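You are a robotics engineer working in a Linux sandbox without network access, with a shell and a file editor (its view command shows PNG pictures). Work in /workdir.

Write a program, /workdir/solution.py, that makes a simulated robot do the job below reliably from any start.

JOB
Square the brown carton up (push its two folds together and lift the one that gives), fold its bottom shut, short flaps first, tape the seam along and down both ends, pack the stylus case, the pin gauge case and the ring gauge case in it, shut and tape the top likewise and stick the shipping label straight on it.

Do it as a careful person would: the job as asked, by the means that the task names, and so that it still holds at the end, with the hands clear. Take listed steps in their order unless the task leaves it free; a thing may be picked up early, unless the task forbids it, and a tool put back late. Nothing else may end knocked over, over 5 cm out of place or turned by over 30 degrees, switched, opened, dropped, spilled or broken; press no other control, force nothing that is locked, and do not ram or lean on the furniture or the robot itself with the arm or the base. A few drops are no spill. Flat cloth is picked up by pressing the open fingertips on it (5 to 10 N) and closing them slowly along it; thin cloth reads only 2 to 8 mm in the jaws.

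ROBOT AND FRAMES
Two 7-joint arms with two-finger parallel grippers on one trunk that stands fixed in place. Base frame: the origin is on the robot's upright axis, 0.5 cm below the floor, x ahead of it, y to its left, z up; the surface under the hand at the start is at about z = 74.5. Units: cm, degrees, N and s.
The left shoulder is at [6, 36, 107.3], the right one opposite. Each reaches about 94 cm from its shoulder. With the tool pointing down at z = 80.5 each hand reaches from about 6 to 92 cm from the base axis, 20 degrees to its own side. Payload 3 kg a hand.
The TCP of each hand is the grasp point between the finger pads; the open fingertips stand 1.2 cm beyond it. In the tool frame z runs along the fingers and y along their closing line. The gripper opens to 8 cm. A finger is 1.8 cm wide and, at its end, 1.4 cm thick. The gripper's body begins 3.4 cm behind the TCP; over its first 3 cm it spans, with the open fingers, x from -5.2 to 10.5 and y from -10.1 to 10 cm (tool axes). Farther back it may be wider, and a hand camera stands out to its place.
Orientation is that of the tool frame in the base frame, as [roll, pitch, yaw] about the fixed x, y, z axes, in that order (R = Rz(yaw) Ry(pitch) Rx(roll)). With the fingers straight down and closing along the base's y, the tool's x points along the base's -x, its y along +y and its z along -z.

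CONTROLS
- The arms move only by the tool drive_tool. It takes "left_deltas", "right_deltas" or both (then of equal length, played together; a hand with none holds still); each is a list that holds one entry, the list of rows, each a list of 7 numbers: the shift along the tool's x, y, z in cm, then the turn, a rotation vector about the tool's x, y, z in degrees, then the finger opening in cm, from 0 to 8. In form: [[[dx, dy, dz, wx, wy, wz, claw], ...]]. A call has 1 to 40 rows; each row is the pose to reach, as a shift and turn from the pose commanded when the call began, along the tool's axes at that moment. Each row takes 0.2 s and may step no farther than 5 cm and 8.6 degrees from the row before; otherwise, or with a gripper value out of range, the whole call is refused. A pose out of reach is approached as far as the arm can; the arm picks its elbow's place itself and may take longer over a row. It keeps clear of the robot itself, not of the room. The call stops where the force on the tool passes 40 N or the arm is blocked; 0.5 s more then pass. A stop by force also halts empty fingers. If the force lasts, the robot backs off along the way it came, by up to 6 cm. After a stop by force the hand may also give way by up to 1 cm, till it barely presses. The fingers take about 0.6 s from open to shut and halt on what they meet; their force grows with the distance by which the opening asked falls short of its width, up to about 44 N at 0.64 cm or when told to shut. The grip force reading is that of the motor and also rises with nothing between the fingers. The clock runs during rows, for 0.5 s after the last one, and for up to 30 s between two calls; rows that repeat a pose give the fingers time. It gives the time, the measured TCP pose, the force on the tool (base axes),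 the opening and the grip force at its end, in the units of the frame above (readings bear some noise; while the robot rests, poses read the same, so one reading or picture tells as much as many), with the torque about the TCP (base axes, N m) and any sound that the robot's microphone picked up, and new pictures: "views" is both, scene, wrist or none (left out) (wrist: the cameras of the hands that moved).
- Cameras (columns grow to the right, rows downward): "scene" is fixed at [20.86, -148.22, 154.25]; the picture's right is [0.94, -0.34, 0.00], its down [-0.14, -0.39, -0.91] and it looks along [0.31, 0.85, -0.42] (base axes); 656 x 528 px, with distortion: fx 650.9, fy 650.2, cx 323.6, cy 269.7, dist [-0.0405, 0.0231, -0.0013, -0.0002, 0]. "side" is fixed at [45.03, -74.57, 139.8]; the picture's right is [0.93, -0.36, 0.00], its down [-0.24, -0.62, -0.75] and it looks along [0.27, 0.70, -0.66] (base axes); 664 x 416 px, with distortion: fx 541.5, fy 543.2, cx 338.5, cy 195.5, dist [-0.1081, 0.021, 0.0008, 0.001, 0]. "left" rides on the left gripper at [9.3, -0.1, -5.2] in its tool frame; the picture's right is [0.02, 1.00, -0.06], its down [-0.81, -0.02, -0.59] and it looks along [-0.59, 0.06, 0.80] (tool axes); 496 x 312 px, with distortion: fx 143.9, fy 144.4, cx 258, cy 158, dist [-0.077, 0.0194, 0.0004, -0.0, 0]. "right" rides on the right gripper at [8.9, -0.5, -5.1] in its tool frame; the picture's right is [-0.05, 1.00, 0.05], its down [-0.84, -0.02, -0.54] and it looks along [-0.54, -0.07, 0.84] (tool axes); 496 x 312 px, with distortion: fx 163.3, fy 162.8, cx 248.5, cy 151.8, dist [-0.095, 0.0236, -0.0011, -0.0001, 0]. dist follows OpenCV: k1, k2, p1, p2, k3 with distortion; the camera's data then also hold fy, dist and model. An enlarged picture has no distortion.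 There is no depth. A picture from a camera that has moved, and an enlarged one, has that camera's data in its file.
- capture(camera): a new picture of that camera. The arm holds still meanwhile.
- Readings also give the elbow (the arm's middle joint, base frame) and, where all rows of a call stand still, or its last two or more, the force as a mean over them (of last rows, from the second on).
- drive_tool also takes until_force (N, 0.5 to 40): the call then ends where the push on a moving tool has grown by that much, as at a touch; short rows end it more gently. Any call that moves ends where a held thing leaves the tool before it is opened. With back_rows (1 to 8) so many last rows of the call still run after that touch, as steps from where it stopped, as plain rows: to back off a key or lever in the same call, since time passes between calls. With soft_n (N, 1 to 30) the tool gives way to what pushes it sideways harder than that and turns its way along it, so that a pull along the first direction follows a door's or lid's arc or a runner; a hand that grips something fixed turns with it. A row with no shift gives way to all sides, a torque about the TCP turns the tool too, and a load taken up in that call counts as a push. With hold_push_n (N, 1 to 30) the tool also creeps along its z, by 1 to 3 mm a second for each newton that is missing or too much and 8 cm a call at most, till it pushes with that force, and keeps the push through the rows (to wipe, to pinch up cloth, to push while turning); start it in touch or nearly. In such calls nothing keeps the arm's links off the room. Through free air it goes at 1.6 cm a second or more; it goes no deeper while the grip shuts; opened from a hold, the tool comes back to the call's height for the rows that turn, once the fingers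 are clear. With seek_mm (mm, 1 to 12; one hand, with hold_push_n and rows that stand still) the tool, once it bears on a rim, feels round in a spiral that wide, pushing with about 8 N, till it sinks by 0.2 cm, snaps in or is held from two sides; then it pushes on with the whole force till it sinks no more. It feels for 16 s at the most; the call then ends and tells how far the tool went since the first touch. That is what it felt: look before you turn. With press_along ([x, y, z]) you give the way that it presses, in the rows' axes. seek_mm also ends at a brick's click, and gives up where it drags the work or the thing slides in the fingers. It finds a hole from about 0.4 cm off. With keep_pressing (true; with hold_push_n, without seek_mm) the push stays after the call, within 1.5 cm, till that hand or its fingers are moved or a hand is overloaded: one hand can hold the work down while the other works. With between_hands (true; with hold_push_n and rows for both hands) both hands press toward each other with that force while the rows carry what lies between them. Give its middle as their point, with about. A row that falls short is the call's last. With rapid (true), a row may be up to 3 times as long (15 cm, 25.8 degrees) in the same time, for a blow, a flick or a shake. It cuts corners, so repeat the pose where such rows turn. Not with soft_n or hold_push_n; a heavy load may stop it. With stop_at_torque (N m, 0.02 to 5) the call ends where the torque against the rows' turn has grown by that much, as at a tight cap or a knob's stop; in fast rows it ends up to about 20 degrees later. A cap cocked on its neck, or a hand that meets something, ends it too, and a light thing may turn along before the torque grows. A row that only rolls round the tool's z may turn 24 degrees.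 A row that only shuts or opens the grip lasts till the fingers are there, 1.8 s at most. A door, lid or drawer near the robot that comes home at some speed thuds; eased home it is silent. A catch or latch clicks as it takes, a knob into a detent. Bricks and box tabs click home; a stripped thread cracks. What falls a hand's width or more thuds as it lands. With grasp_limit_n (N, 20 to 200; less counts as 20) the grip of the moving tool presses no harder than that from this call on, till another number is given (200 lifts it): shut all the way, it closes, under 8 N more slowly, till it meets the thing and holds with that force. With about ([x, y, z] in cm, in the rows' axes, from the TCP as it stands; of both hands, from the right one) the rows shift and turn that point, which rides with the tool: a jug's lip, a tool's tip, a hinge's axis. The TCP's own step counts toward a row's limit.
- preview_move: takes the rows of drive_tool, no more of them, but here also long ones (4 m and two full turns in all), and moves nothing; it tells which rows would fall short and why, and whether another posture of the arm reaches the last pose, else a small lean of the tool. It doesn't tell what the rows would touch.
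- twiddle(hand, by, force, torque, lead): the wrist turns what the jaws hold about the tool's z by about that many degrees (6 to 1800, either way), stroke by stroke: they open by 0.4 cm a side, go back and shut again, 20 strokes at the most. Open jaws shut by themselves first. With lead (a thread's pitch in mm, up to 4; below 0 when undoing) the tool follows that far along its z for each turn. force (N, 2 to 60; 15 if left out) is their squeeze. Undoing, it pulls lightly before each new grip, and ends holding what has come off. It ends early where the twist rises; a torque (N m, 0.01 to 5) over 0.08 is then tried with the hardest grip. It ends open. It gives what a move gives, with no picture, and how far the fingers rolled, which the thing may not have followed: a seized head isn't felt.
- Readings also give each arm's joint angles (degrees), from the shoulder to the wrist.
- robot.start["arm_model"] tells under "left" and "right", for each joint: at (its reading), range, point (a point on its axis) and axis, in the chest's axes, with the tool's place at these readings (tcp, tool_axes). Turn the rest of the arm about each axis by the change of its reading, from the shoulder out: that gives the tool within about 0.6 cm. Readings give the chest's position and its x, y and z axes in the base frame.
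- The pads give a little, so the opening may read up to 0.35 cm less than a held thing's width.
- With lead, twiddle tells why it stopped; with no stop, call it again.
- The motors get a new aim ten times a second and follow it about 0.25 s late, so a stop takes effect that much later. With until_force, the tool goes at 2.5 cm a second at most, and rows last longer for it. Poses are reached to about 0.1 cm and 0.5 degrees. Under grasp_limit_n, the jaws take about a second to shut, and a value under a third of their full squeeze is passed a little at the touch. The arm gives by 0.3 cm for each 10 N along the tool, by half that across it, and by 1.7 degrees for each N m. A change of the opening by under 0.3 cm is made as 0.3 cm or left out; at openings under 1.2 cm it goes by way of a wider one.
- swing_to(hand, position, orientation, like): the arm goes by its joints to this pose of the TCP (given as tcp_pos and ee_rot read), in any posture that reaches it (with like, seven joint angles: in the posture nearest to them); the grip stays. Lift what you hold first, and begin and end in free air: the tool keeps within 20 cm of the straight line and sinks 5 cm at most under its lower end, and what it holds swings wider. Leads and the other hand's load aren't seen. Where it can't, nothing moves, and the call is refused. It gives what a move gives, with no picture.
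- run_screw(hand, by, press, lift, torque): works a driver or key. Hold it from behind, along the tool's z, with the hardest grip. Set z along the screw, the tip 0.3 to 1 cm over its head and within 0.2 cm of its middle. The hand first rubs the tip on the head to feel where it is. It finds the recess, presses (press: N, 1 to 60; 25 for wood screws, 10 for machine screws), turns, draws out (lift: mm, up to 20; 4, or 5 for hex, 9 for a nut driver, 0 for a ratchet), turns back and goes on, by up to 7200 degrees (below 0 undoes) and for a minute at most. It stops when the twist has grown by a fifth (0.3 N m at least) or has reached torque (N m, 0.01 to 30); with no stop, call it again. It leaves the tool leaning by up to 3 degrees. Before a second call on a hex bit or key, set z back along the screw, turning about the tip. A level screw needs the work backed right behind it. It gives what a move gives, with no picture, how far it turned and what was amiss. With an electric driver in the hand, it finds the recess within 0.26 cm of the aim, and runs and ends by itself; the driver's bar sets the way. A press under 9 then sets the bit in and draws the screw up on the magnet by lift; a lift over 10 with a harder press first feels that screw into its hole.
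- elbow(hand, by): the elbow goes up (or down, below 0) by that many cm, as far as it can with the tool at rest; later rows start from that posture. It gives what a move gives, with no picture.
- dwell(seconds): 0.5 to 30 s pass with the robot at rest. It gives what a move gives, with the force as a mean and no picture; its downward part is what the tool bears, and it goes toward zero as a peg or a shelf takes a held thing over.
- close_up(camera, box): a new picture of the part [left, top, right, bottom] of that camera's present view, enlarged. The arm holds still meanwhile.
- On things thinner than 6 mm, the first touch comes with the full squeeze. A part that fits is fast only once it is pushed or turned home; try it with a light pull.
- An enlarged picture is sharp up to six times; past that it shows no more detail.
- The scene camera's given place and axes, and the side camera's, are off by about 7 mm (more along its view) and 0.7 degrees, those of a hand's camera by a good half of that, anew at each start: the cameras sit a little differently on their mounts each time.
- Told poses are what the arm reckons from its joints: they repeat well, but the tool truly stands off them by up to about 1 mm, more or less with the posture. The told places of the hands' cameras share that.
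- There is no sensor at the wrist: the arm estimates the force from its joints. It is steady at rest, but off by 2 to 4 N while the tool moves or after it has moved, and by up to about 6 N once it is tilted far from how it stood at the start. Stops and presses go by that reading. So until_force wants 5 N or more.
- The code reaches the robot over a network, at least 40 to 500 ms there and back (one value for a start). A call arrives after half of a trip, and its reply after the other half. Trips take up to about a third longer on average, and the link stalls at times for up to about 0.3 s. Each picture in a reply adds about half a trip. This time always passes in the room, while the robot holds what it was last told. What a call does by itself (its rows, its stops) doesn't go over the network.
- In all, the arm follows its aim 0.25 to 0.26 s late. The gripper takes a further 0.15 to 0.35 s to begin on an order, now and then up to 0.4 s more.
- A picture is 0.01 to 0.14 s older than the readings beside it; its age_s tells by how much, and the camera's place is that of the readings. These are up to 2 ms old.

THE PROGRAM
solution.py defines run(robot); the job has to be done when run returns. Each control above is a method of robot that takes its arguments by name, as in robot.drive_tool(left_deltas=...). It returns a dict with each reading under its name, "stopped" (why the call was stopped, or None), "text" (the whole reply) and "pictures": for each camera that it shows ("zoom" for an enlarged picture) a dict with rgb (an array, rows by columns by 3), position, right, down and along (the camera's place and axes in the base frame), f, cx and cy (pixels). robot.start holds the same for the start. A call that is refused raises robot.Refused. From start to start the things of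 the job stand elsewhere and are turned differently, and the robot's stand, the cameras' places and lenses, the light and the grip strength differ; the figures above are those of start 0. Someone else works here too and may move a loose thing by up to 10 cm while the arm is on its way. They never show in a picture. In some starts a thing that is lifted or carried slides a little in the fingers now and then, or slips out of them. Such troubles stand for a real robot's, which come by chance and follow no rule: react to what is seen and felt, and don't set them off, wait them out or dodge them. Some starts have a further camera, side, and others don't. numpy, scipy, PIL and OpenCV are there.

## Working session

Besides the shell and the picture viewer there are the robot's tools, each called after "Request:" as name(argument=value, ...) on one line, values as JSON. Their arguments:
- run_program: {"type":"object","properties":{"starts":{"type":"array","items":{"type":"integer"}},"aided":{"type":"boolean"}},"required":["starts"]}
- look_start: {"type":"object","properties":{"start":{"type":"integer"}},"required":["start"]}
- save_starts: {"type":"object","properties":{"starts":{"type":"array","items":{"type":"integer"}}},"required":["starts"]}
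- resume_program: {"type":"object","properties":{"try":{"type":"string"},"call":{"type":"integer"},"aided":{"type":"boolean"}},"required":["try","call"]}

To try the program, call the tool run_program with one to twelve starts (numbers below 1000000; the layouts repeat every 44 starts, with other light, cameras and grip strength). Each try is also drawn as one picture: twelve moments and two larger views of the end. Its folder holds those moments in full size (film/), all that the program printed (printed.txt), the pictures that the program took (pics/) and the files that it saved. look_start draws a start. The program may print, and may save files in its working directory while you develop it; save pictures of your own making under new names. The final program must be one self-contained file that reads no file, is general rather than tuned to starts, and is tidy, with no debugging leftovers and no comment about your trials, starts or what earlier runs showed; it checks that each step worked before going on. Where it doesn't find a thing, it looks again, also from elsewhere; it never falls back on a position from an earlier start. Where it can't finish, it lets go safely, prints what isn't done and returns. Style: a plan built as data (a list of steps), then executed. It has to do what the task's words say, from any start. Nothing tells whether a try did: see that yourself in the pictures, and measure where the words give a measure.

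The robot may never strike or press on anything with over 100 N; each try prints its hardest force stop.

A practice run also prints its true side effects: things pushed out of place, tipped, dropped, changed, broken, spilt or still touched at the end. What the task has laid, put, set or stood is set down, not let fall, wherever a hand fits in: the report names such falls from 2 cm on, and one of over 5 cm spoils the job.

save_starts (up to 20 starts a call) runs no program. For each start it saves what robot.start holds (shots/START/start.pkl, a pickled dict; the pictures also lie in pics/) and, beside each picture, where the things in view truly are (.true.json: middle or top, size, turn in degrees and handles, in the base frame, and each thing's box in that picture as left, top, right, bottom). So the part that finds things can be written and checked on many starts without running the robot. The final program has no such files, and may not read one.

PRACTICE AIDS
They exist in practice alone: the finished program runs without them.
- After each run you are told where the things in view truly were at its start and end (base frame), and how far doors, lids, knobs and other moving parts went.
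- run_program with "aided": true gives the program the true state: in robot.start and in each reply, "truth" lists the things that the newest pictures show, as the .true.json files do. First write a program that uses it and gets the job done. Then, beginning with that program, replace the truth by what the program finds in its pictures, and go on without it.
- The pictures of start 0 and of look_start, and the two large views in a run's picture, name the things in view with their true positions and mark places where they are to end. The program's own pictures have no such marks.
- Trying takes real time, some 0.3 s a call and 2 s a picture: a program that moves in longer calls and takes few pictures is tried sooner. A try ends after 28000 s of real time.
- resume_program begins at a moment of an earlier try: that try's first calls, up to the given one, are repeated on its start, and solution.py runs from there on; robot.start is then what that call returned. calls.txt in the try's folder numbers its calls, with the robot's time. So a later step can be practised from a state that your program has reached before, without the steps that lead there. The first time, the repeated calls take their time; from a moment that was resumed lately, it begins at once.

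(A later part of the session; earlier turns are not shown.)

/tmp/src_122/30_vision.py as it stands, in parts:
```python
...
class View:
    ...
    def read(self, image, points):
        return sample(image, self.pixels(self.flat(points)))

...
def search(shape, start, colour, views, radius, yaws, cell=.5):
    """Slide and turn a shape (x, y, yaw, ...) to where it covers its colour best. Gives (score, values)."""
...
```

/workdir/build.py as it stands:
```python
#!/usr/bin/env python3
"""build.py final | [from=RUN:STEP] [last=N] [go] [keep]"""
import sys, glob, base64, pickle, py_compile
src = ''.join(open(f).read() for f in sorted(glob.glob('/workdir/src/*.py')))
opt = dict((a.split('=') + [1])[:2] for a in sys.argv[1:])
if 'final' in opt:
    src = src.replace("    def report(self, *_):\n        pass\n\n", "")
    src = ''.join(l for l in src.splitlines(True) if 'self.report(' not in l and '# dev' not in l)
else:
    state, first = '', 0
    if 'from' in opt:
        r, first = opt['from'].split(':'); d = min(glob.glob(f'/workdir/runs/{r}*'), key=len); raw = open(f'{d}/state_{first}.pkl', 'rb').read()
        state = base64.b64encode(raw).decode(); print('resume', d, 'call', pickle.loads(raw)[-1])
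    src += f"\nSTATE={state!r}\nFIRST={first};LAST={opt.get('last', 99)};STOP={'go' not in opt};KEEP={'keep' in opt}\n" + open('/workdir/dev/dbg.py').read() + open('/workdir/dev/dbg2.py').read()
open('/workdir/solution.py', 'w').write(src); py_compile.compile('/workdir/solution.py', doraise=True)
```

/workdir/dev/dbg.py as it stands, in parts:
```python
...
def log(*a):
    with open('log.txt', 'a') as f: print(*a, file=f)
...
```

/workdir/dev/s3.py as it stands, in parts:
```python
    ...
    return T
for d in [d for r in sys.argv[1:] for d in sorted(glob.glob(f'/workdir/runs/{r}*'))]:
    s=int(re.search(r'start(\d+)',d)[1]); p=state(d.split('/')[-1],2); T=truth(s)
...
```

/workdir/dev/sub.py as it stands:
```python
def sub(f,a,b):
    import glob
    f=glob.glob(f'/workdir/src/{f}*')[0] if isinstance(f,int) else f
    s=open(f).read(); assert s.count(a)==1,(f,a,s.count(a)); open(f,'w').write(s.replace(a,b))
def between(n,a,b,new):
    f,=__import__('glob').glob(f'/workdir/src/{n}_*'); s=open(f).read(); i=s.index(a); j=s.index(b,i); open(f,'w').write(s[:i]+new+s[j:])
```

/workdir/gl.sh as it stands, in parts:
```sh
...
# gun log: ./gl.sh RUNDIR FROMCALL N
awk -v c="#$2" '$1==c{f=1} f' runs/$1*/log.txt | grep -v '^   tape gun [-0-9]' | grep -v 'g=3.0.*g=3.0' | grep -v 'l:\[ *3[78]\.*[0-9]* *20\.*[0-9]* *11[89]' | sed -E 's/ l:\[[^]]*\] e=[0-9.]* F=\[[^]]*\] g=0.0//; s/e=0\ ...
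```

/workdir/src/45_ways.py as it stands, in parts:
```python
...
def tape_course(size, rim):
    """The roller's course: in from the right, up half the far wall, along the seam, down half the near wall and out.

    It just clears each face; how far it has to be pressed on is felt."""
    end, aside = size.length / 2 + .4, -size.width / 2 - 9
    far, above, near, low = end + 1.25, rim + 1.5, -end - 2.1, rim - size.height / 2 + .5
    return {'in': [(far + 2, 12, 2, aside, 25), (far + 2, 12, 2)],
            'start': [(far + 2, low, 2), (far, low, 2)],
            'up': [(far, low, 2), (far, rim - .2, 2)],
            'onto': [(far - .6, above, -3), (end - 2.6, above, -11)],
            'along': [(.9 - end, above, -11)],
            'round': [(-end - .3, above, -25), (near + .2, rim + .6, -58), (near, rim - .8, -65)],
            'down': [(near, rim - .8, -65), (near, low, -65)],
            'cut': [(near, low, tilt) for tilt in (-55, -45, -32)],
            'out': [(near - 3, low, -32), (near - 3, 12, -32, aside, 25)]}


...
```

```bash
cd /workdir && cat > dev/tape.py <<'E'
"""tape.py RUNS...: per taping, push along the seam and sounds for each right-hand call after the grasp is measured"""
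import sys,glob,re,numpy as np
for r in sys.argv[1:]:
  for d in sorted(glob.glob(f'/workdir/runs/{r}*')):
    L=open(d+'/log.txt').read().split('\n'); step=''
    for i,l in enumerate(L):
        if l.startswith('=='): step=l.split()[1]
        if l.startswith('   grasp'):
            out=[]; last=None
            for m in L[i+1:]:
                if m.startswith(('==','!!')):
                    if m.startswith('!!'): out.append('!!')
                    break
                g=re.search(r' r:\[([^]]*)\] e=\S* F=\[([^]]*)\]',m)
                if not g: continue
                p,F=(np.array(x.split(),float) for x in g.groups()); s=''.join(w[0].upper() for w in re.findall(r'rip|snap',m))
                long=last is None or np.linalg.norm(p-last)>1; last=p
                out.append(('|' if long else '')+f'{F[0]+0:.0f}'.replace('-0','0')+s)
            parts=' '.join(out).split('|')
            print(d.split('/')[-1].replace('start',''),step,'/'.join(f'{float(v):.1f}' for v in l.split()[2:5]),'|'.join(p.strip() for p in parts))
E
python3 dev/tape.py 117 120 123
```

```text
117_1 7 5.2/2.6/16.5 |0 0 2 4R|4|0 -2SR -1|0R|1RRRR|-1|1 -2 -5 -6|-8|-4S|-1|0 !!
117_1 7 5.3/2.5/16.5 |0 0 1 5R|1R|0 0 1R|2R|0RRRR|-1|-4 -4 -4 -6R|-4R|-5S|-1|-1
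117_1 17 5.4/2.8/17.7 |-1 -1 2 3 2RSR|2SRR|-3 -1 -2R|0R|-1RRRR|-3|-3 -4 -6R|-6RSR|-5S|-1|-2
117_10 7 5.0/2.5/7.8 |-1 0 2R|4R|-1R -1 -1R -1 -1 -1|0RRRR|-2|-1 0 -3R|-8R|-6S|-1|-2
117_10 17 5.2/2.6/8.3 |-1 -2 0 3R|5R|-2R -3 -3R -3 -1|0RRRR|-2R|-2 -2 -3 -5 -8|-10RSR|-13S|-2|-2
117_11 7 5.2/2.4/8.4 |1 3 6 5 6|7RR|1RR 1 0 0|3|2RRRR|0|2 1 0 -4R|-6R|-6S|1|0
117_11 17 5.5/2.5/8.2 |1 1R|4|0 -1 -1SR -2|2R|2RRRR|0|0 -1 -2R|-5RSRSR|-6SRS|-1|0 !!
117_11 17 5.6/2.6/8.2 |1 2 5R|5SRR|0R 0 0 -1|3R|3RRR|2RR|0 0 -3 -7|-8RSR|-7S|1|0
117_12 7 5.1/2.4/7.5 |-1 2 4R|5R|1 1 1 1R|4R|1RRRR|0|0 -1 -1 -5R|-7R|-6S|-1|0
117_12 17 4.8/2.6/7.5 |1 1 4 6R|5R|2R 1 0 1 1 0|1R|1RRRR|0|2 1 0 -3R|-6R|-7S|1|-1
117_3 7 4.9/2.4/8.0 |0 0 3 4R|4R|-2 -1 0R 0|2R|0RRRR|0|-2 -1 0 -4R|-5R|-6S|0|2
117_4 7 5.6/2.7/9.1 |1 1 5 6|6RR|2R 1 0 1|3R|3RRRR|1|2 1 -2R|-5R|-4S|0|1
117_5 7 5.2/2.5/7.8 |1 3 6R|5R|0R 1 1 1|2R|4RRRR|1|1 0 -2 -4R|-4R|-7S|0|0
117_5 17 5.0/2.6/8.3 |0 2 4R|6R|1 0 0R 1|2R|1RRRR|1|0 0 0 -4R|-6R|-5SRSRSRSR|1|0
117_6 7 5.0/2.5/7.5 |-2 0 3R|2R|-3 -3 -3 -2 -3 -3R -2 -3 0R|1RRR|-3|-2 -3 -3 -3 -3 -3 -7R|-7R|-7S|-2|-2
117_6 17 5.3/2.8/7.8 |-3 0R|2R|-3 -4 -4 -3R -3|0|-1RRRR|-3|-2 -2 -2 -4 -8R|-10R|-10SRSRS|-3|-2
117_8 7 5.0/2.4/8.4 |-2 4R|3|1R 1R 1 -1 -1 !!
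117_8 7 4.8/2.3/8.5 |1 1 5R|4R|0 -1 -1R -1 -1 !!
117_8 7 5.1/2.5/7.7 |0 2 5 6|5RR|1R 1 1 0 3|2RRRR|0|2 -3 -2 -3 -5R|-9R|-7S|-1|0
117_8 17 5.2/2.4/9.0 |0 2 6R|3SRR|2RR 3 2 2|5RRR|1RR|2 -2 0 -3R|-6RSR|-9RS|0|2
117_9 7 5.0/2.5/8.2 |1 2 4R|4R|0 1 0 0R|0|3RRRR|1|1 1 1 0 -3R|-5R|-5S|1|2
120_13 7 5.1/2.6/17.1 |-1 0 4R|2R|-1 -1 -3R -2|2RRRR|-1|0 -1 -2 -6R|-6R|-10S|-2|-2
120_13 17 5.1/2.5/16.6 |-2 0 1 3R|3R|-1RR -1 -2 -3|1RRRR|-2|-3 -3 -5 -8R|-7RSR|-14S|-3|-3
120_14 7 5.1/2.6/7.8 |-5 -4 -2 1R|0R|-4 -4 -5 -5R -5|-4RRRR|-5|-6 -6 -7 -11R|-11R|-13S|-5|-5
120_14 17 5.3/2.5/7.9 |-5 -3 -1R|1R|-4RR -4 -5 -5|-3RRRR|-4|-6 -6 -9R|-13RSR|-13S|-5|-6
120_15 7 5.4/2.5/8.7 |-1 0 2 4R|3R|0RR 0 0 0|2RRRR|0|0 -1 -7R|-7R|-7S|-1|-2
120_16 7 4.8/2.6/16.2 |1 0 2 3R|2R|1 1 -1 -1R -2|1RRRR|1|0 0 0 -5 -5R|-4R|-5S|1|-1
120_16 17 5.0/2.7/16.9 |0 1 3 4R|4R|0R -1 0R -1|3RRRR|1|0 0 -1 -4R|-4RRSR|-5S|1|0
120_17 7 5.2/2.7/17.2 |2 2 6 6R|4R|1R 2 1|4RRRR|2|2 1 -2 -4R|-3R|-3S|2|2
120_18 7 5.0/2.5/8.4 |0 0 2 4R|6R|0 0 0 0R 0|1RRRR|0|0 0 -1 -7R|-7R|-8S|0|0 !!
120_19 7 5.2/2.5/8.7 |5 7 10 9R|9R|7 6 3R 4|8RRRR|5|7 4 4 -3R|-1R|0S|6|4
120_20 7 5.0/2.2/8.9 |1 2 4R|4R|-1 -1R -1 0|3RRRR|-1|-2 -1 -2 -5R|-5R|-6S|0|-1
120_22 7 5.2/2.6/8.4 |-1 0 4 5R|3R|-1 -2 -1R -2|1RRRR|-1|-2 -3 -5R|-7R|-9S|-2|-2
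120_22 17 5.3/2.5/9.0 |-1 -1 2 5R|2R|0RR 0 -1|2RRRR|-2|-1 -2 -6R|-10RSR|-8S|-1|-3
120_24 7 5.3/2.7/8.0 |0 0 2 6R|4R|0R 0 -1R|2RRRR|0|-1 0 -4R|-4R|-6S|0|-1
120_24 17 5.0/2.4/8.4 |1 0 4 6R|5R|1R 1R 1|2RRRR|0|1 1 0 -5R|-6RSR|-5S|1|1
123_59 7 4.7/2.4/9.7 |-1 2 2R|0RR|-1 -2 -2 -2R|1RRRR|-2|-2 -3 -3 -7R|-6 -6RR|-10S|-3
123_59 17 4.5/2.5/9.3 |-2 0 2R|0R|-1 -2 -2SR -2 !!
123_59 17 4.6/2.5/17.1 |-2 0 2 3R|2R|-1R -2 -2R -2|2RRRR|-1|0 -1 -1 -4 -6R|-5RSR|-6S|-2
```

```bash
cd /workdir && ls runs/123_start59/film runs/123_start59/pics | tail -12; ls runs/123_start59/film
```

```text
622_right.json
622_right.png
624_left.json
624_left.png
625_zoom.json
625_zoom.png
630_left.json
630_left.png
646_left.json
646_left.png
647_zoom.json
647_zoom.png
00_0s.png
01_41s.png
02_105s.png
03_151s.png
04_209s.png
05_297s.png
06_468s.png
07_659s.png
08_815s.png
09_960s.png
10_1182s.png
11_1333s.png
```

```bash
cd /workdir && python3 - <<'E'
exec(open('dev/sub.py').read())
sub(45,"'up': [(far, low, 2), (far, rim - .2, 2)],","'up': [(far, low, 2), (far - .35, rim - .2, 2)],")
E
rm -rf /tmp/src_124; cp -r src /tmp/src_124; ./build.py go && python3 dev/dry.py 122_start38 | tail -5
```

```text
dry run done
```

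Request:
run_program(starts=[81,82,83,88,105,106,107,108,124,46,51,65])

```text
start 81: the program ran to its end; ended at 1078 s after 423 calls; force stops 1, the hardest at 40 N; side effects: none; picture: runs/124_start81/film.png
truly, at the start (base frame, cm): brown carton middle [61.3, -5.4, 73.8], turned -109.0 degrees; stylus case middle [69.6, 13.3, 74.8], turned 2.0 degrees; brown carton inside top [57.0, -4.0, 81.4], turned -109.0 degrees; pin gauge case middle [57.9, 15.8, 75.0], turned 77.0 degrees; ring gauge case middle [67.7, 29.5, 75.1], turned 171.0 degrees; shipping label middle [81.4, 29.3, 81.1], turned -49.0 degrees; brown carton back wall middle [56.4, -19.5, 74.7], turned to 178.0 degrees (shut 90.0, open 0.0); brown carton back bottom flap middle [48.0, -16.5, 74.7], turned to 0.0 degrees (shut 90.0, open 0.0); brown carton right wall middle [55.6, -21.8, 74.0], turned to 2.0 degrees (shut 90.0, open 0.0); brown carton back top flap middle [64.8, -22.4, 74.7], turned to 0.0 degrees (shut 90.0, open 0.0); brown carton right bottom flap middle [47.5, -19.0, 74.0], turned to -0.0 degrees (shut 90.0, open 0.0); brown carton right top flap middle [63.6, -24.6, 74.0], turned to -0.0 degrees (shut 90.0, open 0.0); brown carton left wall middle [62.1, -3.1, 74.4], turned to 2.0 degrees (shut 90.0, open 0.0); brown carton front bottom flap middle [52.9, -2.5, 73.8], turned to 0.0 degrees (shut 90.0, open 0.0); brown carton left bottom flap middle [54.0, -0.3, 74.4], turned to 0.0 degrees (shut 90.0, open 0.0); brown carton front top flap middle [69.7, -8.4, 73.8], turned to 0.0 degrees (shut 90.0, open 0.0)
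truly, at the end (base frame, cm): brown carton middle [60.8, -13.7, 78.9], turned -176.0 degrees; stylus case middle [67.5, -6.8, 75.6], turned 83.0 degrees; brown carton inside top [60.2, -6.1, 74.4], turned -176.0 degrees; pin gauge case middle [54.6, -5.6, 75.8], turned -92.0 degrees; ring gauge case middle [62.9, -6.3, 75.8], turned -5.0 degrees; shipping label middle [59.6, -9.0, 84.2], turned -86.0 degrees; brown carton back top flap middle [60.0, -2.3, 84.0], turned to 90.2 degrees (shut 90.0, open 0.0); brown carton front top flap middle [60.5, -10.0, 84.0], turned to 90.3 degrees (shut 90.0, open 0.0); brown carton right top flap middle [54.0, -6.6, 83.6], turned to 89.9 degrees (shut 90.0, open 0.0); brown carton back wall middle [59.7, 1.5, 78.9], turned to 90.2 degrees (shut 90.0, open 0.0)
truly, parts that move: brown carton back wall turns from 90 (shut) to 0 (open) degrees: 178 at the start, 45.5 to 178 on the way, 90.2 at the end; brown carton back bottom flap turns from 90 (shut) to 0 (open) degrees: 0 at the start, -0.7 to 90.3 on the way, 90 at the end; brown carton right wall turns from 90 (shut) to 0 (open) degrees: 2 at the start, 2 to 134.5 on the way, 89.8 at the end; brown carton back top flap turns from 90 (shut) to 0 (open) degrees: 0 at the start, -138.1 to 90.3 on the way, 90.2 at the end; brown carton right bottom flap turns from 90 (shut) to 0 (open) degrees: -0 at the start, -4 to 106.6 on the way, 89.7 at the end; brown carton right top flap turns from 90 (shut) to 0 (open) degrees: -0 at the start, -138.6 to 109.4 on the way, 89.9 at the end; brown carton left wall turns from 90 (shut) to 0 (open) degrees: 2 at the start, 2 to 134.5 on the way, 89.8 at the end; brown carton front bottom flap turns from 90 (shut) to 0 (open) degrees: 0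 at the start, -1.1 to 90.3 on the way, 90 at the end

start 82: the program ran to its end; ended at 1048 s after 417 calls; force stops 0; side effects: none; picture: runs/124_start82/film.png
truly, at the start (base frame, cm): brown carton middle [75.7, 2.1, 73.7], turned -141.0 degrees; stylus case middle [59.0, 36.3, 74.7], turned 102.0 degrees; brown carton inside top [73.2, 5.2, 81.0], turned -141.0 degrees; pin gauge case middle [58.7, 23.0, 74.9], turned 16.0 degrees; ring gauge case middle [69.8, 28.6, 75.0], turned 28.0 degrees; shipping label middle [74.7, 41.6, 81.0], turned -72.0 degrees; brown carton back wall middle [64.6, -6.9, 74.5], turned to 178.0 degrees (shut 90.0, open 0.0); brown carton back top flap middle [69.8, -13.3, 74.5], turned to 0.0 degrees (shut 90.0, open 0.0); brown carton right wall middle [62.9, -8.3, 73.9], turned to 2.0 degrees (shut 90.0, open 0.0); brown carton right top flap middle [67.8, -14.4, 73.9], turned to -0.0 degrees (shut 90.0, open 0.0); yellow lead plug middle [59.2, 58.7, 74.2], turned -174.0 degrees; red tape gun middle [74.4, -22.6, 76.4], turned 36.0 degrees; brown carton back bottom flap middle [59.4, -0.5, 74.5], turned to 0.0 degrees (shut 90.0, open 0.0); brown carton right bottom flap middle [57.9, -2.2, 73.9], turned to -0.0 degrees (shut 90.0, open 0.0); label feeder middle [77.1, 42.4, 77.2], turned -72.0 degrees; brown carton front top flap middle [80.9, -4.3, 73.7], turned to 0.0 degrees (shut 90.0, open 0.0)
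truly, at the end (base frame, cm): brown carton middle [53.8, 2.2, 78.2], turned 19.0 degrees; stylus case middle [60.7, -1.3, 75.4], turned -69.0 degrees; brown carton inside top [56.2, -4.7, 74.3], turned 19.0 degrees; pin gauge case middle [51.1, -5.1, 75.6], turned 110.0 degrees; ring gauge case middle [54.9, -1.5, 75.5], turned 109.0 degrees; shipping label middle [56.7, -7.0, 83.0], turned -71.0 degrees; brown carton left top flap middle [50.6, -6.7, 82.4], turned to 89.9 degrees (shut 90.0, open 0.0); brown carton front top flap middle [55.0, -1.2, 82.8], turned to 90.2 degrees (shut 90.0, open 0.0); brown carton back top flap middle [57.4, -8.2, 82.8], turned to 90.3 degrees (shut 90.0, open 0.0); brown carton left wall middle [47.2, -7.9, 78.2], turned to 89.8 degrees (shut 90.0, open 0.0)
truly, parts that move: brown carton back wall turns from 90 (shut) to 0 (open) degrees: 178 at the start, 45.6 to 178 on the way, 90.2 at the end; brown carton back top flap turns from 90 (shut) to 0 (open) degrees: 0 at the start, -136.4 to 90.3 on the way, 90.3 at the end; brown carton right wall turns from 90 (shut) to 0 (open) degrees: 2 at the start, 2 to 134.4 on the way, 89.8 at the end; brown carton right top flap turns from 90 (shut) to 0 (open) degrees: -0 at the start, -141.1 to 109.3 on the way, 89.9 at the end; brown carton back bottom flap turns from 90 (shut) to 0 (open) degrees: 0 at the start, -1.5 to 90.4 on the way, 90 at the end; brown carton right bottom flap turns from 90 (shut) to 0 (open) degrees: -0 at the start, -3.5 to 108.6 on the way, 89.7 at the end; brown carton front top flap turns from 90 (shut) to 0 (open) degrees: 0 at the start, -139.8 to 90.3 on the way, 90.2 at the end; brown carton left wall turns from 90 (shut) to 0 (open) degrees: 2 at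 the start, 2 to 134.4 on the way, 89.8 at the end

start 83: the program ran to its end; ended at 1082 s after 457 calls; force stops 0; side effects: none; picture: runs/124_start83/film.png
truly, at the start (base frame, cm): brown carton middle [67.2, -35.2, 73.5], turned -97.0 degrees; stylus case middle [48.9, -14.2, 74.5], turned 157.0 degrees; brown carton inside top [63.4, -34.7, 80.7], turned -97.0 degrees; pin gauge case middle [78.1, -19.0, 74.7], turned -177.0 degrees; ring gauge case middle [48.0, 3.0, 74.8], turned 26.0 degrees; shipping label middle [80.2, -5.9, 80.8], turned -97.0 degrees; brown carton back bottom flap middle [57.4, -48.2, 74.3], turned to 0.0 degrees (shut 90.0, open 0.0); brown carton right bottom flap middle [57.4, -51.6, 73.7], turned to -0.0 degrees (shut 90.0, open 0.0); brown carton front bottom flap middle [59.2, -34.2, 73.5], turned to 0.0 degrees (shut 90.0, open 0.0); brown carton back wall middle [65.4, -49.2, 74.3], turned to 178.0 degrees (shut 90.0, open 0.0); brown carton left bottom flap middle [60.0, -30.9, 74.1], turned to 0.0 degrees (shut 90.0, open 0.0); red tape gun middle [53.9, -67.6, 76.2], turned 6.0 degrees; brown carton left wall middle [67.6, -31.9, 74.1], turned to 2.0 degrees (shut 90.0, open 0.0); label feeder middle [82.8, -6.2, 77.0], turned -97.0 degrees; brown carton back top flap middle [73.4, -50.3, 74.3], turned to 0.0 degrees (shut 90.0, open 0.0); brown carton right top flap middle [72.6, -53.5, 73.7], turned to -0.0 degrees (shut 90.0, open 0.0)
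truly, at the end (base frame, cm): brown carton middle [48.4, -10.9, 77.9], turned 0.0 degrees; stylus case middle [53.9, -18.8, 75.2], turned 91.0 degrees; brown carton inside top [48.4, -18.1, 74.1], turned 0.0 degrees; pin gauge case middle [43.4, -19.5, 75.4], turned 92.0 degrees; ring gauge case middle [49.0, -14.2, 75.2], turned 90.0 degrees; shipping label middle [47.2, -20.5, 82.5], turned -90.0 degrees; brown carton front top flap middle [48.4, -14.5, 82.3], turned to 90.3 degrees (shut 90.0, open 0.0); brown carton back top flap middle [48.4, -21.8, 82.3], turned to 90.3 degrees (shut 90.0, open 0.0); brown carton left top flap middle [41.4, -18.1, 82.0], turned to 89.9 degrees (shut 90.0, open 0.0); brown carton back wall middle [48.4, -25.4, 77.9], turned to 90.3 degrees (shut 90.0, open 0.0)
truly, parts that move: brown carton back bottom flap turns from 90 (shut) to 0 (open) degrees: 0 at the start, -1.3 to 90.3 on the way, 90 at the end; brown carton right bottom flap turns from 90 (shut) to 0 (open) degrees: -0 at the start, -4.5 to 109.6 on the way, 89.7 at the end; brown carton front bottom flap turns from 90 (shut) to 0 (open) degrees: 0 at the start, 0 to 90.4 on the way, 90 at the end; brown carton back wall turns from 90 (shut) to 0 (open) degrees: 178 at the start, 48.3 to 178 on the way, 90.3 at the end; brown carton left bottom flap turns from 90 (shut) to 0 (open) degrees: 0 at the start, 0 to 109.1 on the way, 89.7 at the end; brown carton left wall turns from 90 (shut) to 0 (open) degrees: 2 at the start, 2 to 131.7 on the way, 89.7 at the end; brown carton back top flap turns from 90 (shut) to 0 (open) degrees: 0 at the start, -135.8 to 90.4 on the way, 90.3 at the end; brown carton right top flap turns from 90 (shut) to 0 (open) degrees: -0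 at the start, -138.8 to 109.2 on the way, 90 at the end
Could not stand it bottom up: a pose is out of reach.

start 88: the program ran to its end; ended at 1287 s after 563 calls; force stops 0; side effects: none; picture: runs/124_start88/film.png
truly, at the start (base frame, cm): brown carton middle [69.4, -16.6, 74.6], turned -71.0 degrees; stylus case middle [83.3, -0.6, 75.8], turned 105.0 degrees; brown carton inside top [65.4, -18.0, 81.5], turned -71.0 degrees; pin gauge case middle [67.5, -1.1, 76.1], turned 20.0 degrees; ring gauge case middle [55.2, 7.1, 76.2], turned 108.0 degrees; shipping label middle [76.4, 17.5, 82.0], turned -68.0 degrees; yellow lead plug middle [59.7, 33.8, 75.2], turned 175.0 degrees; label feeder middle [78.8, 18.5, 78.2], turned -68.0 degrees; brown carton front bottom flap middle [61.6, -19.3, 74.6], turned to 0.0 degrees (shut 90.0, open 0.0); brown carton left bottom flap middle [60.8, -15.8, 75.3], turned to 0.0 degrees (shut 90.0, open 0.0); brown carton back bottom flap middle [66.0, -32.0, 75.5], turned to 0.0 degrees (shut 90.0, open 0.0); brown carton right bottom flap middle [67.6, -35.2, 74.9], turned to -0.0 degrees (shut 90.0, open 0.0); black lead plug middle [64.8, 47.8, 75.2], turned -168.0 degrees; brown carton left wall middle [68.2, -13.2, 75.3], turned to 2.0 degrees (shut 90.0, open 0.0); green lead plug middle [53.8, 50.4, 75.2], turned -168.0 degrees; brown carton back wall middle [73.8, -29.2, 75.5], turned to 178.0 degrees (shut 90.0, open 0.0)
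truly, at the end (base frame, cm): brown carton middle [60.0, -12.8, 79.5], turned -180.0 degrees; stylus case middle [66.2, -5.9, 76.6], turned -97.0 degrees; brown carton inside top [59.9, -5.9, 75.2], turned -180.0 degrees; pin gauge case middle [55.1, -6.6, 76.8], turned 94.0 degrees; ring gauge case middle [60.8, -2.5, 76.7], turned -176.0 degrees; shipping label middle [58.9, -7.8, 84.5], turned -89.0 degrees; brown carton back top flap middle [59.9, -2.4, 84.3], turned to 90.2 degrees (shut 90.0, open 0.0); brown carton right top flap middle [52.8, -5.9, 83.9], turned to 89.9 degrees (shut 90.0, open 0.0); brown carton front top flap middle [59.9, -9.3, 84.3], turned to 90.3 degrees (shut 90.0, open 0.0); brown carton back wall middle [59.8, 1.0, 79.5], turned to 90.3 degrees (shut 90.0, open 0.0); yellow lead plug middle [59.7, 33.8, 75.2], turned 175.0 degrees
truly, parts that move: brown carton front bottom flap turns from 90 (shut) to 0 (open) degrees: 0 at the start, -1.1 to 90.4 on the way, 90 at the end; brown carton left bottom flap turns from 90 (shut) to 0 (open) degrees: 0 at the start, 0 to 109.4 on the way, 89.7 at the end; brown carton back bottom flap turns from 90 (shut) to 0 (open) degrees: 0 at the start, 0 to 90.3 on the way, 90 at the end; brown carton right bottom flap turns from 90 (shut) to 0 (open) degrees: -0 at the start, -4.3 to 106.3 on the way, 89.7 at the end; brown carton left wall turns from 90 (shut) to 0 (open) degrees: 2 at the start, 2 to 135 on the way, 89.7 at the end; brown carton back wall turns from 90 (shut) to 0 (open) degrees: 178 at the start, 45 to 178 on the way, 90.3 at the end; brown carton front top flap turns from 90 (shut) to 0 (open) degrees: 0 at the start, -137.9 to 90.4 on the way, 90.3 at the end; brown carton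 right wall turns from 90 (shut) to 0 (open) degrees: 2 at the start, 2 to 135 on the way, 89.7 at the end
Could not tape the bottom: a pose is out of reach.

start 105: the program ran to its end; ended at 1322 s after 496 calls; force stops 0; side effects: none; picture: runs/124_start105/film.png
truly, at the start (base frame, cm): brown carton middle [68.4, -15.3, 74.1], turned -76.0 degrees; stylus case middle [80.5, 3.4, 75.2], turned -82.0 degrees; brown carton inside top [64.5, -16.3, 81.8], turned -76.0 degrees; pin gauge case middle [62.0, -1.5, 75.3], turned 166.0 degrees; ring gauge case middle [61.7, 11.4, 75.4], turned 7.0 degrees; shipping label middle [88.2, 16.2, 81.5], turned -72.0 degrees; brown carton back bottom flap middle [63.7, -31.9, 75.0], turned to 0.0 degrees (shut 90.0, open 0.0); brown carton front bottom flap middle [60.2, -17.3, 74.1], turned to 0.0 degrees (shut 90.0, open 0.0); brown carton left bottom flap middle [60.0, -15.1, 74.8], turned to 0.0 degrees (shut 90.0, open 0.0); brown carton right bottom flap middle [64.7, -34.0, 74.4], turned to -0.0 degrees (shut 90.0, open 0.0); brown carton back wall middle [71.9, -29.9, 75.0], turned to 178.0 degrees (shut 90.0, open 0.0); brown carton left wall middle [67.8, -13.1, 74.8], turned to 2.0 degrees (shut 90.0, open 0.0); brown carton right wall middle [72.5, -32.1, 74.4], turned to 2.0 degrees (shut 90.0, open 0.0); label feeder middle [90.6, 17.0, 77.7], turned -72.0 degrees; brown carton left top flap middle [75.6, -11.2, 74.8], turned to 0.0 degrees (shut 90.0, open 0.0); brown carton back top flap middle [80.1, -27.9, 75.0], turned to 0.0 degrees (shut 90.0, open 0.0)
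truly, at the end (base frame, cm): brown carton middle [59.4, -14.1, 78.7], turned -168.0 degrees; stylus case middle [62.3, -5.1, 75.9], turned 100.0 degrees; brown carton inside top [57.8, -6.6, 74.7], turned -168.0 degrees; pin gauge case middle [53.2, -7.5, 76.1], turned -79.0 degrees; ring gauge case middle [57.3, -3.7, 76.0], turned 102.0 degrees; shipping label middle [57.5, -9.4, 83.5], turned -79.0 degrees; brown carton back top flap middle [57.0, -2.8, 83.3], turned to 90.2 degrees (shut 90.0, open 0.0); brown carton right top flap middle [51.8, -7.8, 83.0], turned to 89.9 degrees (shut 90.0, open 0.0); brown carton front top flap middle [58.6, -10.4, 83.3], turned to 90.2 degrees (shut 90.0, open 0.0); brown carton back wall middle [56.3, 0.9, 78.7], turned to 90.1 degrees (shut 90.0, open 0.0); brown carton right wall middle [48.1, -8.6, 78.7], turned to 89.9 degrees (shut 90.0, open 0.0)
truly, parts that move: brown carton back bottom flap turns from 90 (shut) to 0 (open) degrees: 0 at the start, 0 to 90.3 on the way, 90 at the end; brown carton front bottom flap turns from 90 (shut) to 0 (open) degrees: 0 at the start, -0.1 to 90.3 on the way, 90 at the end; brown carton left bottom flap turns from 90 (shut) to 0 (open) degrees: 0 at the start, 0 to 109.3 on the way, 89.7 at the end; brown carton right bottom flap turns from 90 (shut) to 0 (open) degrees: -0 at the start, -4.4 to 105.9 on the way, 89.7 at the end; brown carton back wall turns from 90 (shut) to 0 (open) degrees: 178 at the start, 45 to 178 on the way, 90.1 at the end; brown carton left wall turns from 90 (shut) to 0 (open) degrees: 2 at the start, 2 to 135 on the way, 89.9 at the end; brown carton right wall turns from 90 (shut) to 0 (open) degrees: 2 at the start, 2 to 135 on the way, 89.9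 at the end; brown carton left top flap turns from 90 (shut) to 0 (open) degrees: 0 at the start, -140.3 to 109.1 on the way, 89.9 at the end
Could not tape the bottom: stopped in row 5 (right hand): the held thing left the tool; the commanded pose is now the measured one.
Could not tape the top: stopped in row 4 (right hand): the held thing left the tool; the commanded pose is now the measured one.

start 106: the program ran to its end; ended at 1861 s after 1001 calls; force stops 0; side effects: none; picture: runs/124_start106/film.png
truly, at the start (base frame, cm): stylus case middle [51.7, -2.2, 76.1], turned -75.0 degrees; brown carton inside top [63.8, -14.6, 82.5], turned -148.0 degrees; pin gauge case middle [68.0, 7.0, 76.3], turned -37.0 degrees; ring gauge case middle [77.4, 5.8, 76.4], turned -1.0 degrees; shipping label middle [72.4, 17.9, 82.3], turned -79.0 degrees; brown carton back bottom flap middle [48.9, -18.8, 75.8], turned to 0.0 degrees (shut 90.0, open 0.0); brown carton right bottom flap middle [47.0, -20.5, 75.2], turned to -0.0 degrees (shut 90.0, open 0.0); brown carton back wall middle [53.8, -26.4, 75.8], turned to 178.0 degrees (shut 90.0, open 0.0); brown carton right wall middle [51.6, -27.8, 75.2], turned to 2.0 degrees (shut 90.0, open 0.0); brown carton back top flap middle [58.6, -34.1, 75.8], turned to 0.0 degrees (shut 90.0, open 0.0); brown carton right top flap middle [56.3, -35.1, 75.2], turned to -0.0 degrees (shut 90.0, open 0.0); brown carton front bottom flap middle [61.4, -10.9, 74.9], turned to 0.0 degrees (shut 90.0, open 0.0); brown carton left bottom flap middle [63.8, -9.9, 75.6], turned to 0.0 degrees (shut 90.0, open 0.0); label feeder middle [74.9, 18.4, 78.5], turned -79.0 degrees; yellow lead plug middle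 [65.3, 37.3, 75.4], turned -175.0 degrees; brown carton left wall middle [68.4, -17.2, 75.6], turned to 2.0 degrees (shut 90.0, open 0.0)
truly, at the end (base frame, cm): brown carton middle [53.7, -12.7, 87.5], turned -171.0 degrees; stylus case middle [52.4, 40.2, 76.1], turned 14.0 degrees; brown carton inside top [54.9, -20.2, 92.2], turned -171.0 degrees; pin gauge case middle [42.1, 52.1, 76.3], turned -8.0 degrees; ring gauge case middle [34.1, 38.1, 76.4], turned 85.0 degrees; shipping label middle [72.4, 17.9, 82.3], turned -79.0 degrees; brown carton front bottom flap middle [54.2, -15.5, 95.3], turned to 48.7 degrees (shut 90.0, open 0.0); brown carton back bottom flap middle [55.5, -25.0, 95.4], turned to 46.2 degrees (shut 90.0, open 0.0); brown carton right bottom flap middle [48.6, -21.2, 92.6], turned to 86.8 degrees (shut 90.0, open 0.0); brown carton back wall middle [55.9, -27.7, 87.5], turned to 90.3 degrees (shut 90.0, open 0.0); brown carton right wall middle [44.8, -21.7, 87.5], turned to 89.7 degrees (shut 90.0, open 0.0); brown carton left bottom flap middle [61.1, -19.2, 92.6], turned to 87.0 degrees (shut 90.0, open 0.0); brown carton front top flap middle [53.7, -12.8, 78.4], turned to 0.8 degrees (shut 90.0, open 0.0)
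truly, parts that move: brown carton back bottom flap turns from 90 (shut) to 0 (open) degrees: 0 at the start, -1.8 to 87.7 on the way, 46.2 at the end; brown carton right bottom flap turns from 90 (shut) to 0 (open) degrees: -0 at the start, -4.2 to 107.8 on the way, 86.8 at the end; brown carton back wall turns from 90 (shut) to 0 (open) degrees: 178 at the start, 45 to 178 on the way, 90.3 at the end; brown carton right wall turns from 90 (shut) to 0 (open) degrees: 2 at the start, 2 to 135 on the way, 89.7 at the end; brown carton back top flap turns from 90 (shut) to 0 (open) degrees: 0 at the start, -0.4 to 2 on the way, 0.1 at the end; brown carton right top flap turns from 90 (shut) to 0 (open) degrees: -0 at the start, -0 to -0 on the way, -0 at the end; brown carton front bottom flap turns from 90 (shut) to 0 (open) degrees: 0 at the start, -0.2 to 86.7 on the way, 48.7 at the end; brown carton left bottom flap turns from 90 (shut) to 0 (open) degrees: 0 at the start, 0 to 107.8 on the way, 87 at the end
Could not tape the bottom: stopped in row 22 (right hand): the held thing left the tool; the commanded pose is now the measured one.
Could not tape the bottom: the tape gun could not be picked up.
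Could not tape the bottom: the tape gun could not be picked up.
Could not tape the bottom: the tape gun could not be picked up.
Could not tape the bottom: the tape gun could not be picked up.
Could not tape the bottom: the tape gun could not be picked up.
Not done: tape the bottom; put the tape gun back; turn the carton over; spread the top flaps; pack the stylus case; pack the pin gauge case; pack the ring gauge case; raise the top flaps; fold the short top flaps; fold the long top flaps; tape the top; put the tape gun back; peel the label off the feeder; stick the label on; press the label down; take the hands clear.

start 107: the program ran to its end; ended at 1164 s after 504 calls; force stops 1, the hardest at 40 N; side effects: none; picture: runs/124_start107/film.png
truly, at the start (base frame, cm): brown carton middle [53.3, -7.8, 74.9], turned -88.0 degrees; stylus case middle [73.3, 2.0, 76.0], turned -79.0 degrees; brown carton inside top [49.2, -7.9, 82.4], turned -88.0 degrees; pin gauge case middle [52.0, 21.4, 76.2], turned -42.0 degrees; ring gauge case middle [49.8, 10.9, 76.3], turned 65.0 degrees; shipping label middle [76.7, 23.8, 82.2], turned -106.0 degrees; brown carton back wall middle [53.8, -22.4, 75.8], turned to 178.0 degrees (shut 90.0, open 0.0); brown carton right wall middle [53.9, -24.0, 75.2], turned to 2.0 degrees (shut 90.0, open 0.0); brown carton back bottom flap middle [45.4, -22.8, 75.8], turned to 0.0 degrees (shut 90.0, open 0.0); brown carton back top flap middle [62.3, -22.1, 75.8], turned to 0.0 degrees (shut 90.0, open 0.0); brown carton right bottom flap middle [45.9, -24.3, 75.2], turned to -0.0 degrees (shut 90.0, open 0.0); brown carton right top flap middle [62.0, -23.7, 75.2], turned to -0.0 degrees (shut 90.0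, open 0.0); brown carton left wall middle [53.2, -6.2, 75.6], turned to 2.0 degrees (shut 90.0, open 0.0); brown carton left bottom flap middle [45.2, -6.5, 75.6], turned to 0.0 degrees (shut 90.0, open 0.0); brown carton front bottom flap middle [44.9, -8.1, 74.9], turned to 0.0 degrees (shut 90.0, open 0.0); brown carton left top flap middle [61.3, -5.9, 75.6], turned to 0.0 degrees (shut 90.0, open 0.0)
truly, at the end (base frame, cm): brown carton middle [59.4, -17.3, 79.6], turned -170.0 degrees; stylus case middle [64.2, -9.6, 76.7], turned 92.0 degrees; brown carton inside top [58.1, -9.9, 75.5], turned -170.0 degrees; pin gauge case middle [52.6, -9.2, 76.9], turned 94.0 degrees; ring gauge case middle [59.9, -8.8, 77.0], turned 91.0 degrees; shipping label middle [58.4, -12.6, 84.5], turned -80.0 degrees; brown carton back top flap middle [57.4, -6.2, 84.3], turned to 90.2 degrees (shut 90.0, open 0.0); brown carton right top flap middle [52.8, -10.8, 83.9], turned to 90.0 degrees (shut 90.0, open 0.0); brown carton front top flap middle [58.7, -13.6, 84.3], turned to 90.3 degrees (shut 90.0, open 0.0); brown carton back wall middle [56.7, -2.5, 79.6], turned to 90.3 degrees (shut 90.0, open 0.0); brown carton right wall middle [49.1, -11.4, 79.6], turned to 89.7 degrees (shut 90.0, open 0.0)
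truly, parts that move: brown carton back wall turns from 90 (shut) to 0 (open) degrees: 178 at the start, 45 to 178 on the way, 90.3 at the end; brown carton right wall turns from 90 (shut) to 0 (open) degrees: 2 at the start, 2 to 135 on the way, 89.7 at the end; brown carton back bottom flap turns from 90 (shut) to 0 (open) degrees: 0 at the start, 0 to 90.3 on the way, 90 at the end; brown carton back top flap turns from 90 (shut) to 0 (open) degrees: 0 at the start, -139.9 to 90.3 on the way, 90.2 at the end; brown carton right bottom flap turns from 90 (shut) to 0 (open) degrees: -0 at the start, -3 to 107.9 on the way, 89.7 at the end; brown carton right top flap turns from 90 (shut) to 0 (open) degrees: -0 at the start, -139.2 to 109.7 on the way, 90 at the end; brown carton left wall turns from 90 (shut) to 0 (open) degrees: 2 at the start, 2 to 135 on the way, 89.7 at the end; brown carton left bottom flap turns from 90 (shut) to 0 (open) degrees: 0 at the start, 0 to 109.6 on the way, 89.7 at the end
Could not pack the stylus case: stopped in row 11 (left hand): the held thing left the tool; the commanded pose is now the measured one.
Could not press the label down: the label is not to be seen.

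start 108: the program ran to its end; ended at 1376 s after 481 calls; force stops 1, the hardest at 40 N; side effects: none; picture: runs/124_start108/film.png
truly, at the start (base frame, cm): brown carton middle [64.9, -5.0, 74.4], turned -82.0 degrees; stylus case middle [73.6, 11.6, 75.5], turned 71.0 degrees; brown carton inside top [60.4, -5.7, 82.3], turned -82.0 degrees; pin gauge case middle [47.7, 11.7, 75.7], turned -126.0 degrees; ring gauge case middle [53.5, 25.2, 75.8], turned 10.0 degrees; shipping label middle [68.1, 29.2, 81.7], turned -62.0 degrees; brown carton back bottom flap middle [58.1, -21.5, 75.3], turned to 0.0 degrees (shut 90.0, open 0.0); brown carton right bottom flap middle [58.8, -23.5, 74.7], turned to -0.0 degrees (shut 90.0, open 0.0); brown carton back wall middle [67.1, -20.3, 75.3], turned to 178.0 degrees (shut 90.0, open 0.0); brown carton right wall middle [67.3, -22.3, 74.7], turned to 2.0 degrees (shut 90.0, open 0.0); label feeder middle [70.4, 30.4, 78.0], turned -62.0 degrees; brown carton back top flap middle [76.0, -19.0, 75.3], turned to 0.0 degrees (shut 90.0, open 0.0); brown carton right top flap middle [75.9, -21.1, 74.7], turned to -0.0 degrees (shut 90.0, open 0.0); brown carton front bottom flap middle [56.0, -6.3, 74.4], turned to 0.0 degrees (shut 90.0, open 0.0); brown carton left bottom flap middle [56.1, -4.2, 75.0], turned to 0.0 degrees (shut 90.0, open 0.0); yellow lead plug middle [58.3, 50.4, 74.9], turned 166.0 degrees
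truly, at the end (base frame, cm): brown carton middle [59.2, -10.4, 79.5], turned -170.0 degrees; stylus case middle [63.0, -0.8, 76.2], turned -82.0 degrees; brown carton inside top [57.8, -2.6, 75.0], turned -170.0 degrees; pin gauge case middle [52.1, -1.8, 76.5], turned 99.0 degrees; ring gauge case middle [58.1, -0.8, 76.4], turned 98.0 degrees; shipping label middle [57.7, -5.6, 84.8], turned -80.0 degrees; brown carton back top flap middle [57.1, 1.3, 84.6], turned to 90.2 degrees (shut 90.0, open 0.0); brown carton right top flap middle [51.9, -3.7, 84.3], turned to 90.0 degrees (shut 90.0, open 0.0); brown carton front top flap middle [58.5, -6.5, 84.6], turned to 90.3 degrees (shut 90.0, open 0.0); brown carton back wall middle [56.4, 5.1, 79.5], turned to 90.2 degrees (shut 90.0, open 0.0); brown carton right wall middle [48.0, -4.3, 79.5], turned to 89.8 degrees (shut 90.0, open 0.0)
truly, parts that move: brown carton back bottom flap turns from 90 (shut) to 0 (open) degrees: 0 at the start, 0 to 90.3 on the way, 90 at the end; brown carton right bottom flap turns from 90 (shut) to 0 (open) degrees: -0 at the start, -3.9 to 109.7 on the way, 89.7 at the end; brown carton back wall turns from 90 (shut) to 0 (open) degrees: 178 at the start, 45.5 to 178 on the way, 90.2 at the end; brown carton right wall turns from 90 (shut) to 0 (open) degrees: 2 at the start, 2 to 134.5 on the way, 89.8 at the end; brown carton back top flap turns from 90 (shut) to 0 (open) degrees: 0 at the start, -139.2 to 90.3 on the way, 90.2 at the end; brown carton right top flap turns from 90 (shut) to 0 (open) degrees: -0 at the start, -138.8 to 109 on the way, 90 at the end; brown carton front bottom flap turns from 90 (shut) to 0 (open) degrees: 0 at the start, -0.1 to 90.3 on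 the way, 90 at the end; brown carton left bottom flap turns from 90 (shut) to 0 (open) degrees: 0 at the start, 0 to 109.6 on the way, 89.7 at the end
Could not tape the top: the tape does not stick.

start 124: the program ran to its end; ended at 1253 s after 431 calls; force stops 1, the hardest at 40 N; side effects: none; picture: runs/124_start124/film.png
truly, at the start (base frame, cm): brown carton middle [68.7, -8.9, 74.6], turned -99.0 degrees; stylus case middle [79.9, 7.9, 75.7], turned -84.0 degrees; brown carton inside top [64.2, -8.2, 81.1], turned -99.0 degrees; pin gauge case middle [58.0, 8.0, 75.9], turned 16.0 degrees; ring gauge case middle [63.5, 25.7, 76.0], turned -11.0 degrees; shipping label middle [79.2, 28.9, 82.0], turned -98.0 degrees; brown carton back bottom flap middle [58.5, -20.1, 75.4], turned to 0.0 degrees (shut 90.0, open 0.0); brown carton right bottom flap middle [58.5, -22.6, 74.8], turned to -0.0 degrees (shut 90.0, open 0.0); brown carton back wall middle [66.8, -21.4, 75.4], turned to 178.0 degrees (shut 90.0, open 0.0); brown carton right wall middle [66.4, -23.8, 74.8], turned to 2.0 degrees (shut 90.0, open 0.0); brown carton right top flap middle [74.3, -25.0, 74.8], turned to -0.0 degrees (shut 90.0, open 0.0); brown carton back top flap middle [75.1, -22.6, 75.4], turned to 0.0 degrees (shut 90.0, open 0.0); brown carton front bottom flap middle [60.4, -7.6, 74.6], turned to 0.0 degrees (shut 90.0, open 0.0); brown carton left bottom flap middle [61.1, -5.3, 75.2], turned to 0.0 degrees (shut 90.0, open 0.0); brown carton left wall middle [69.0, -6.5, 75.2], turned to 2.0 degrees (shut 90.0, open 0.0); brown carton front top flap middle [77.0, -10.1, 74.6], turned to 0.0 degrees (shut 90.0, open 0.0)
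truly, at the end (base frame, cm): brown carton middle [59.3, -16.6, 79.8], turned -168.0 degrees; stylus case middle [63.7, -9.2, 76.4], turned 97.0 degrees; brown carton inside top [58.0, -10.2, 75.2], turned -168.0 degrees; pin gauge case middle [53.2, -12.4, 76.6], turned -79.0 degrees; ring gauge case middle [59.1, -10.4, 76.6], turned -172.0 degrees; shipping label middle [58.5, -11.7, 85.1], turned -78.0 degrees; brown carton right top flap middle [52.4, -11.4, 84.5], turned to 89.9 degrees (shut 90.0, open 0.0); brown carton back top flap middle [57.2, -7.0, 84.9], turned to 90.3 degrees (shut 90.0, open 0.0); brown carton front top flap middle [58.7, -13.4, 84.9], turned to 90.3 degrees (shut 90.0, open 0.0); brown carton back wall middle [56.5, -3.9, 79.8], turned to 90.4 degrees (shut 90.0, open 0.0); brown carton right wall middle [49.2, -12.1, 79.8], turned to 89.6 degrees (shut 90.0, open 0.0)
truly, parts that move: brown carton back bottom flap turns from 90 (shut) to 0 (open) degrees: 0 at the start, 0 to 90.4 on the way, 90 at the end; brown carton right bottom flap turns from 90 (shut) to 0 (open) degrees: -0 at the start, -3.4 to 108.5 on the way, 89.6 at the end; brown carton back wall turns from 90 (shut) to 0 (open) degrees: 178 at the start, 45.1 to 178 on the way, 90.4 at the end; brown carton right wall turns from 90 (shut) to 0 (open) degrees: 2 at the start, 2 to 134.9 on the way, 89.6 at the end; brown carton right top flap turns from 90 (shut) to 0 (open) degrees: -0 at the start, -137.8 to 109.4 on the way, 89.9 at the end; brown carton back top flap turns from 90 (shut) to 0 (open) degrees: 0 at the start, -138.6 to 90.4 on the way, 90.3 at the end; brown carton front bottom flap turns from 90 (shut) to 0 (open) degrees: 0 at the start, -0.1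 to 90.4 on the way, 90 at the end; brown carton left bottom flap turns from 90 (shut) to 0 (open) degrees: 0 at the start, 0 to 109.9 on the way, 89.6 at the end

start 46: the program ran to its end; ended at 1254 s after 512 calls; force stops 0; side effects: none; picture: runs/124_start46/film.png
truly, at the start (base frame, cm): brown carton middle [64.6, -13.0, 75.0], turned -87.0 degrees; stylus case middle [64.8, 15.0, 76.2], turned -15.0 degrees; brown carton inside top [60.2, -13.3, 82.4], turned -87.0 degrees; pin gauge case middle [62.2, 3.1, 76.4], turned -134.0 degrees; ring gauge case middle [76.2, 5.6, 76.5], turned -95.0 degrees; shipping label middle [86.7, 12.5, 82.4], turned -100.0 degrees; brown carton back wall middle [65.3, -27.4, 75.9], turned to 178.0 degrees (shut 90.0, open 0.0); brown carton right wall middle [65.5, -30.1, 75.3], turned to 2.0 degrees (shut 90.0, open 0.0); brown carton back bottom flap middle [56.6, -27.9, 75.9], turned to 0.0 degrees (shut 90.0, open 0.0); brown carton right bottom flap middle [57.2, -30.5, 75.3], turned to -0.0 degrees (shut 90.0, open 0.0); brown carton back top flap middle [74.0, -27.0, 75.9], turned to 0.0 degrees (shut 90.0, open 0.0); brown carton right top flap middle [73.8, -29.6, 75.3], turned to -0.0 degrees (shut 90.0, open 0.0); brown carton front bottom flap middle [55.9, -13.5, 75.0], turned to 0.0 degrees (shut 90.0, open 0.0); brown carton left wall middle [64.4, -10.4, 75.7], turned to 2.0 degrees (shut 90.0, open 0.0); brown carton left bottom flap middle [56.1, -10.8, 75.7], turned to 0.0 degrees (shut 90.0, open 0.0); brown carton front top flap middle [73.3, -12.6, 75.0], turned to 0.0 degrees (shut 90.0, open 0.0)
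truly, at the end (base frame, cm): brown carton middle [62.4, -17.5, 80.1], turned -176.0 degrees; stylus case middle [67.4, -9.8, 76.9], turned 95.0 degrees; brown carton inside top [61.9, -10.1, 75.6], turned -176.0 degrees; pin gauge case middle [57.1, -8.9, 77.1], turned 94.0 degrees; ring gauge case middle [62.3, -7.2, 77.1], turned 4.0 degrees; shipping label middle [61.2, -12.6, 85.3], turned -86.0 degrees; brown carton back top flap middle [61.6, -6.4, 85.1], turned to 90.2 degrees (shut 90.0, open 0.0); brown carton right top flap middle [55.6, -10.5, 84.7], turned to 89.9 degrees (shut 90.0, open 0.0); brown carton front top flap middle [62.2, -13.8, 85.1], turned to 90.3 degrees (shut 90.0, open 0.0); brown carton back wall middle [61.4, -2.7, 80.1], turned to 90.3 degrees (shut 90.0, open 0.0); brown carton right wall middle [51.9, -10.8, 80.1], turned to 89.7 degrees (shut 90.0, open 0.0)
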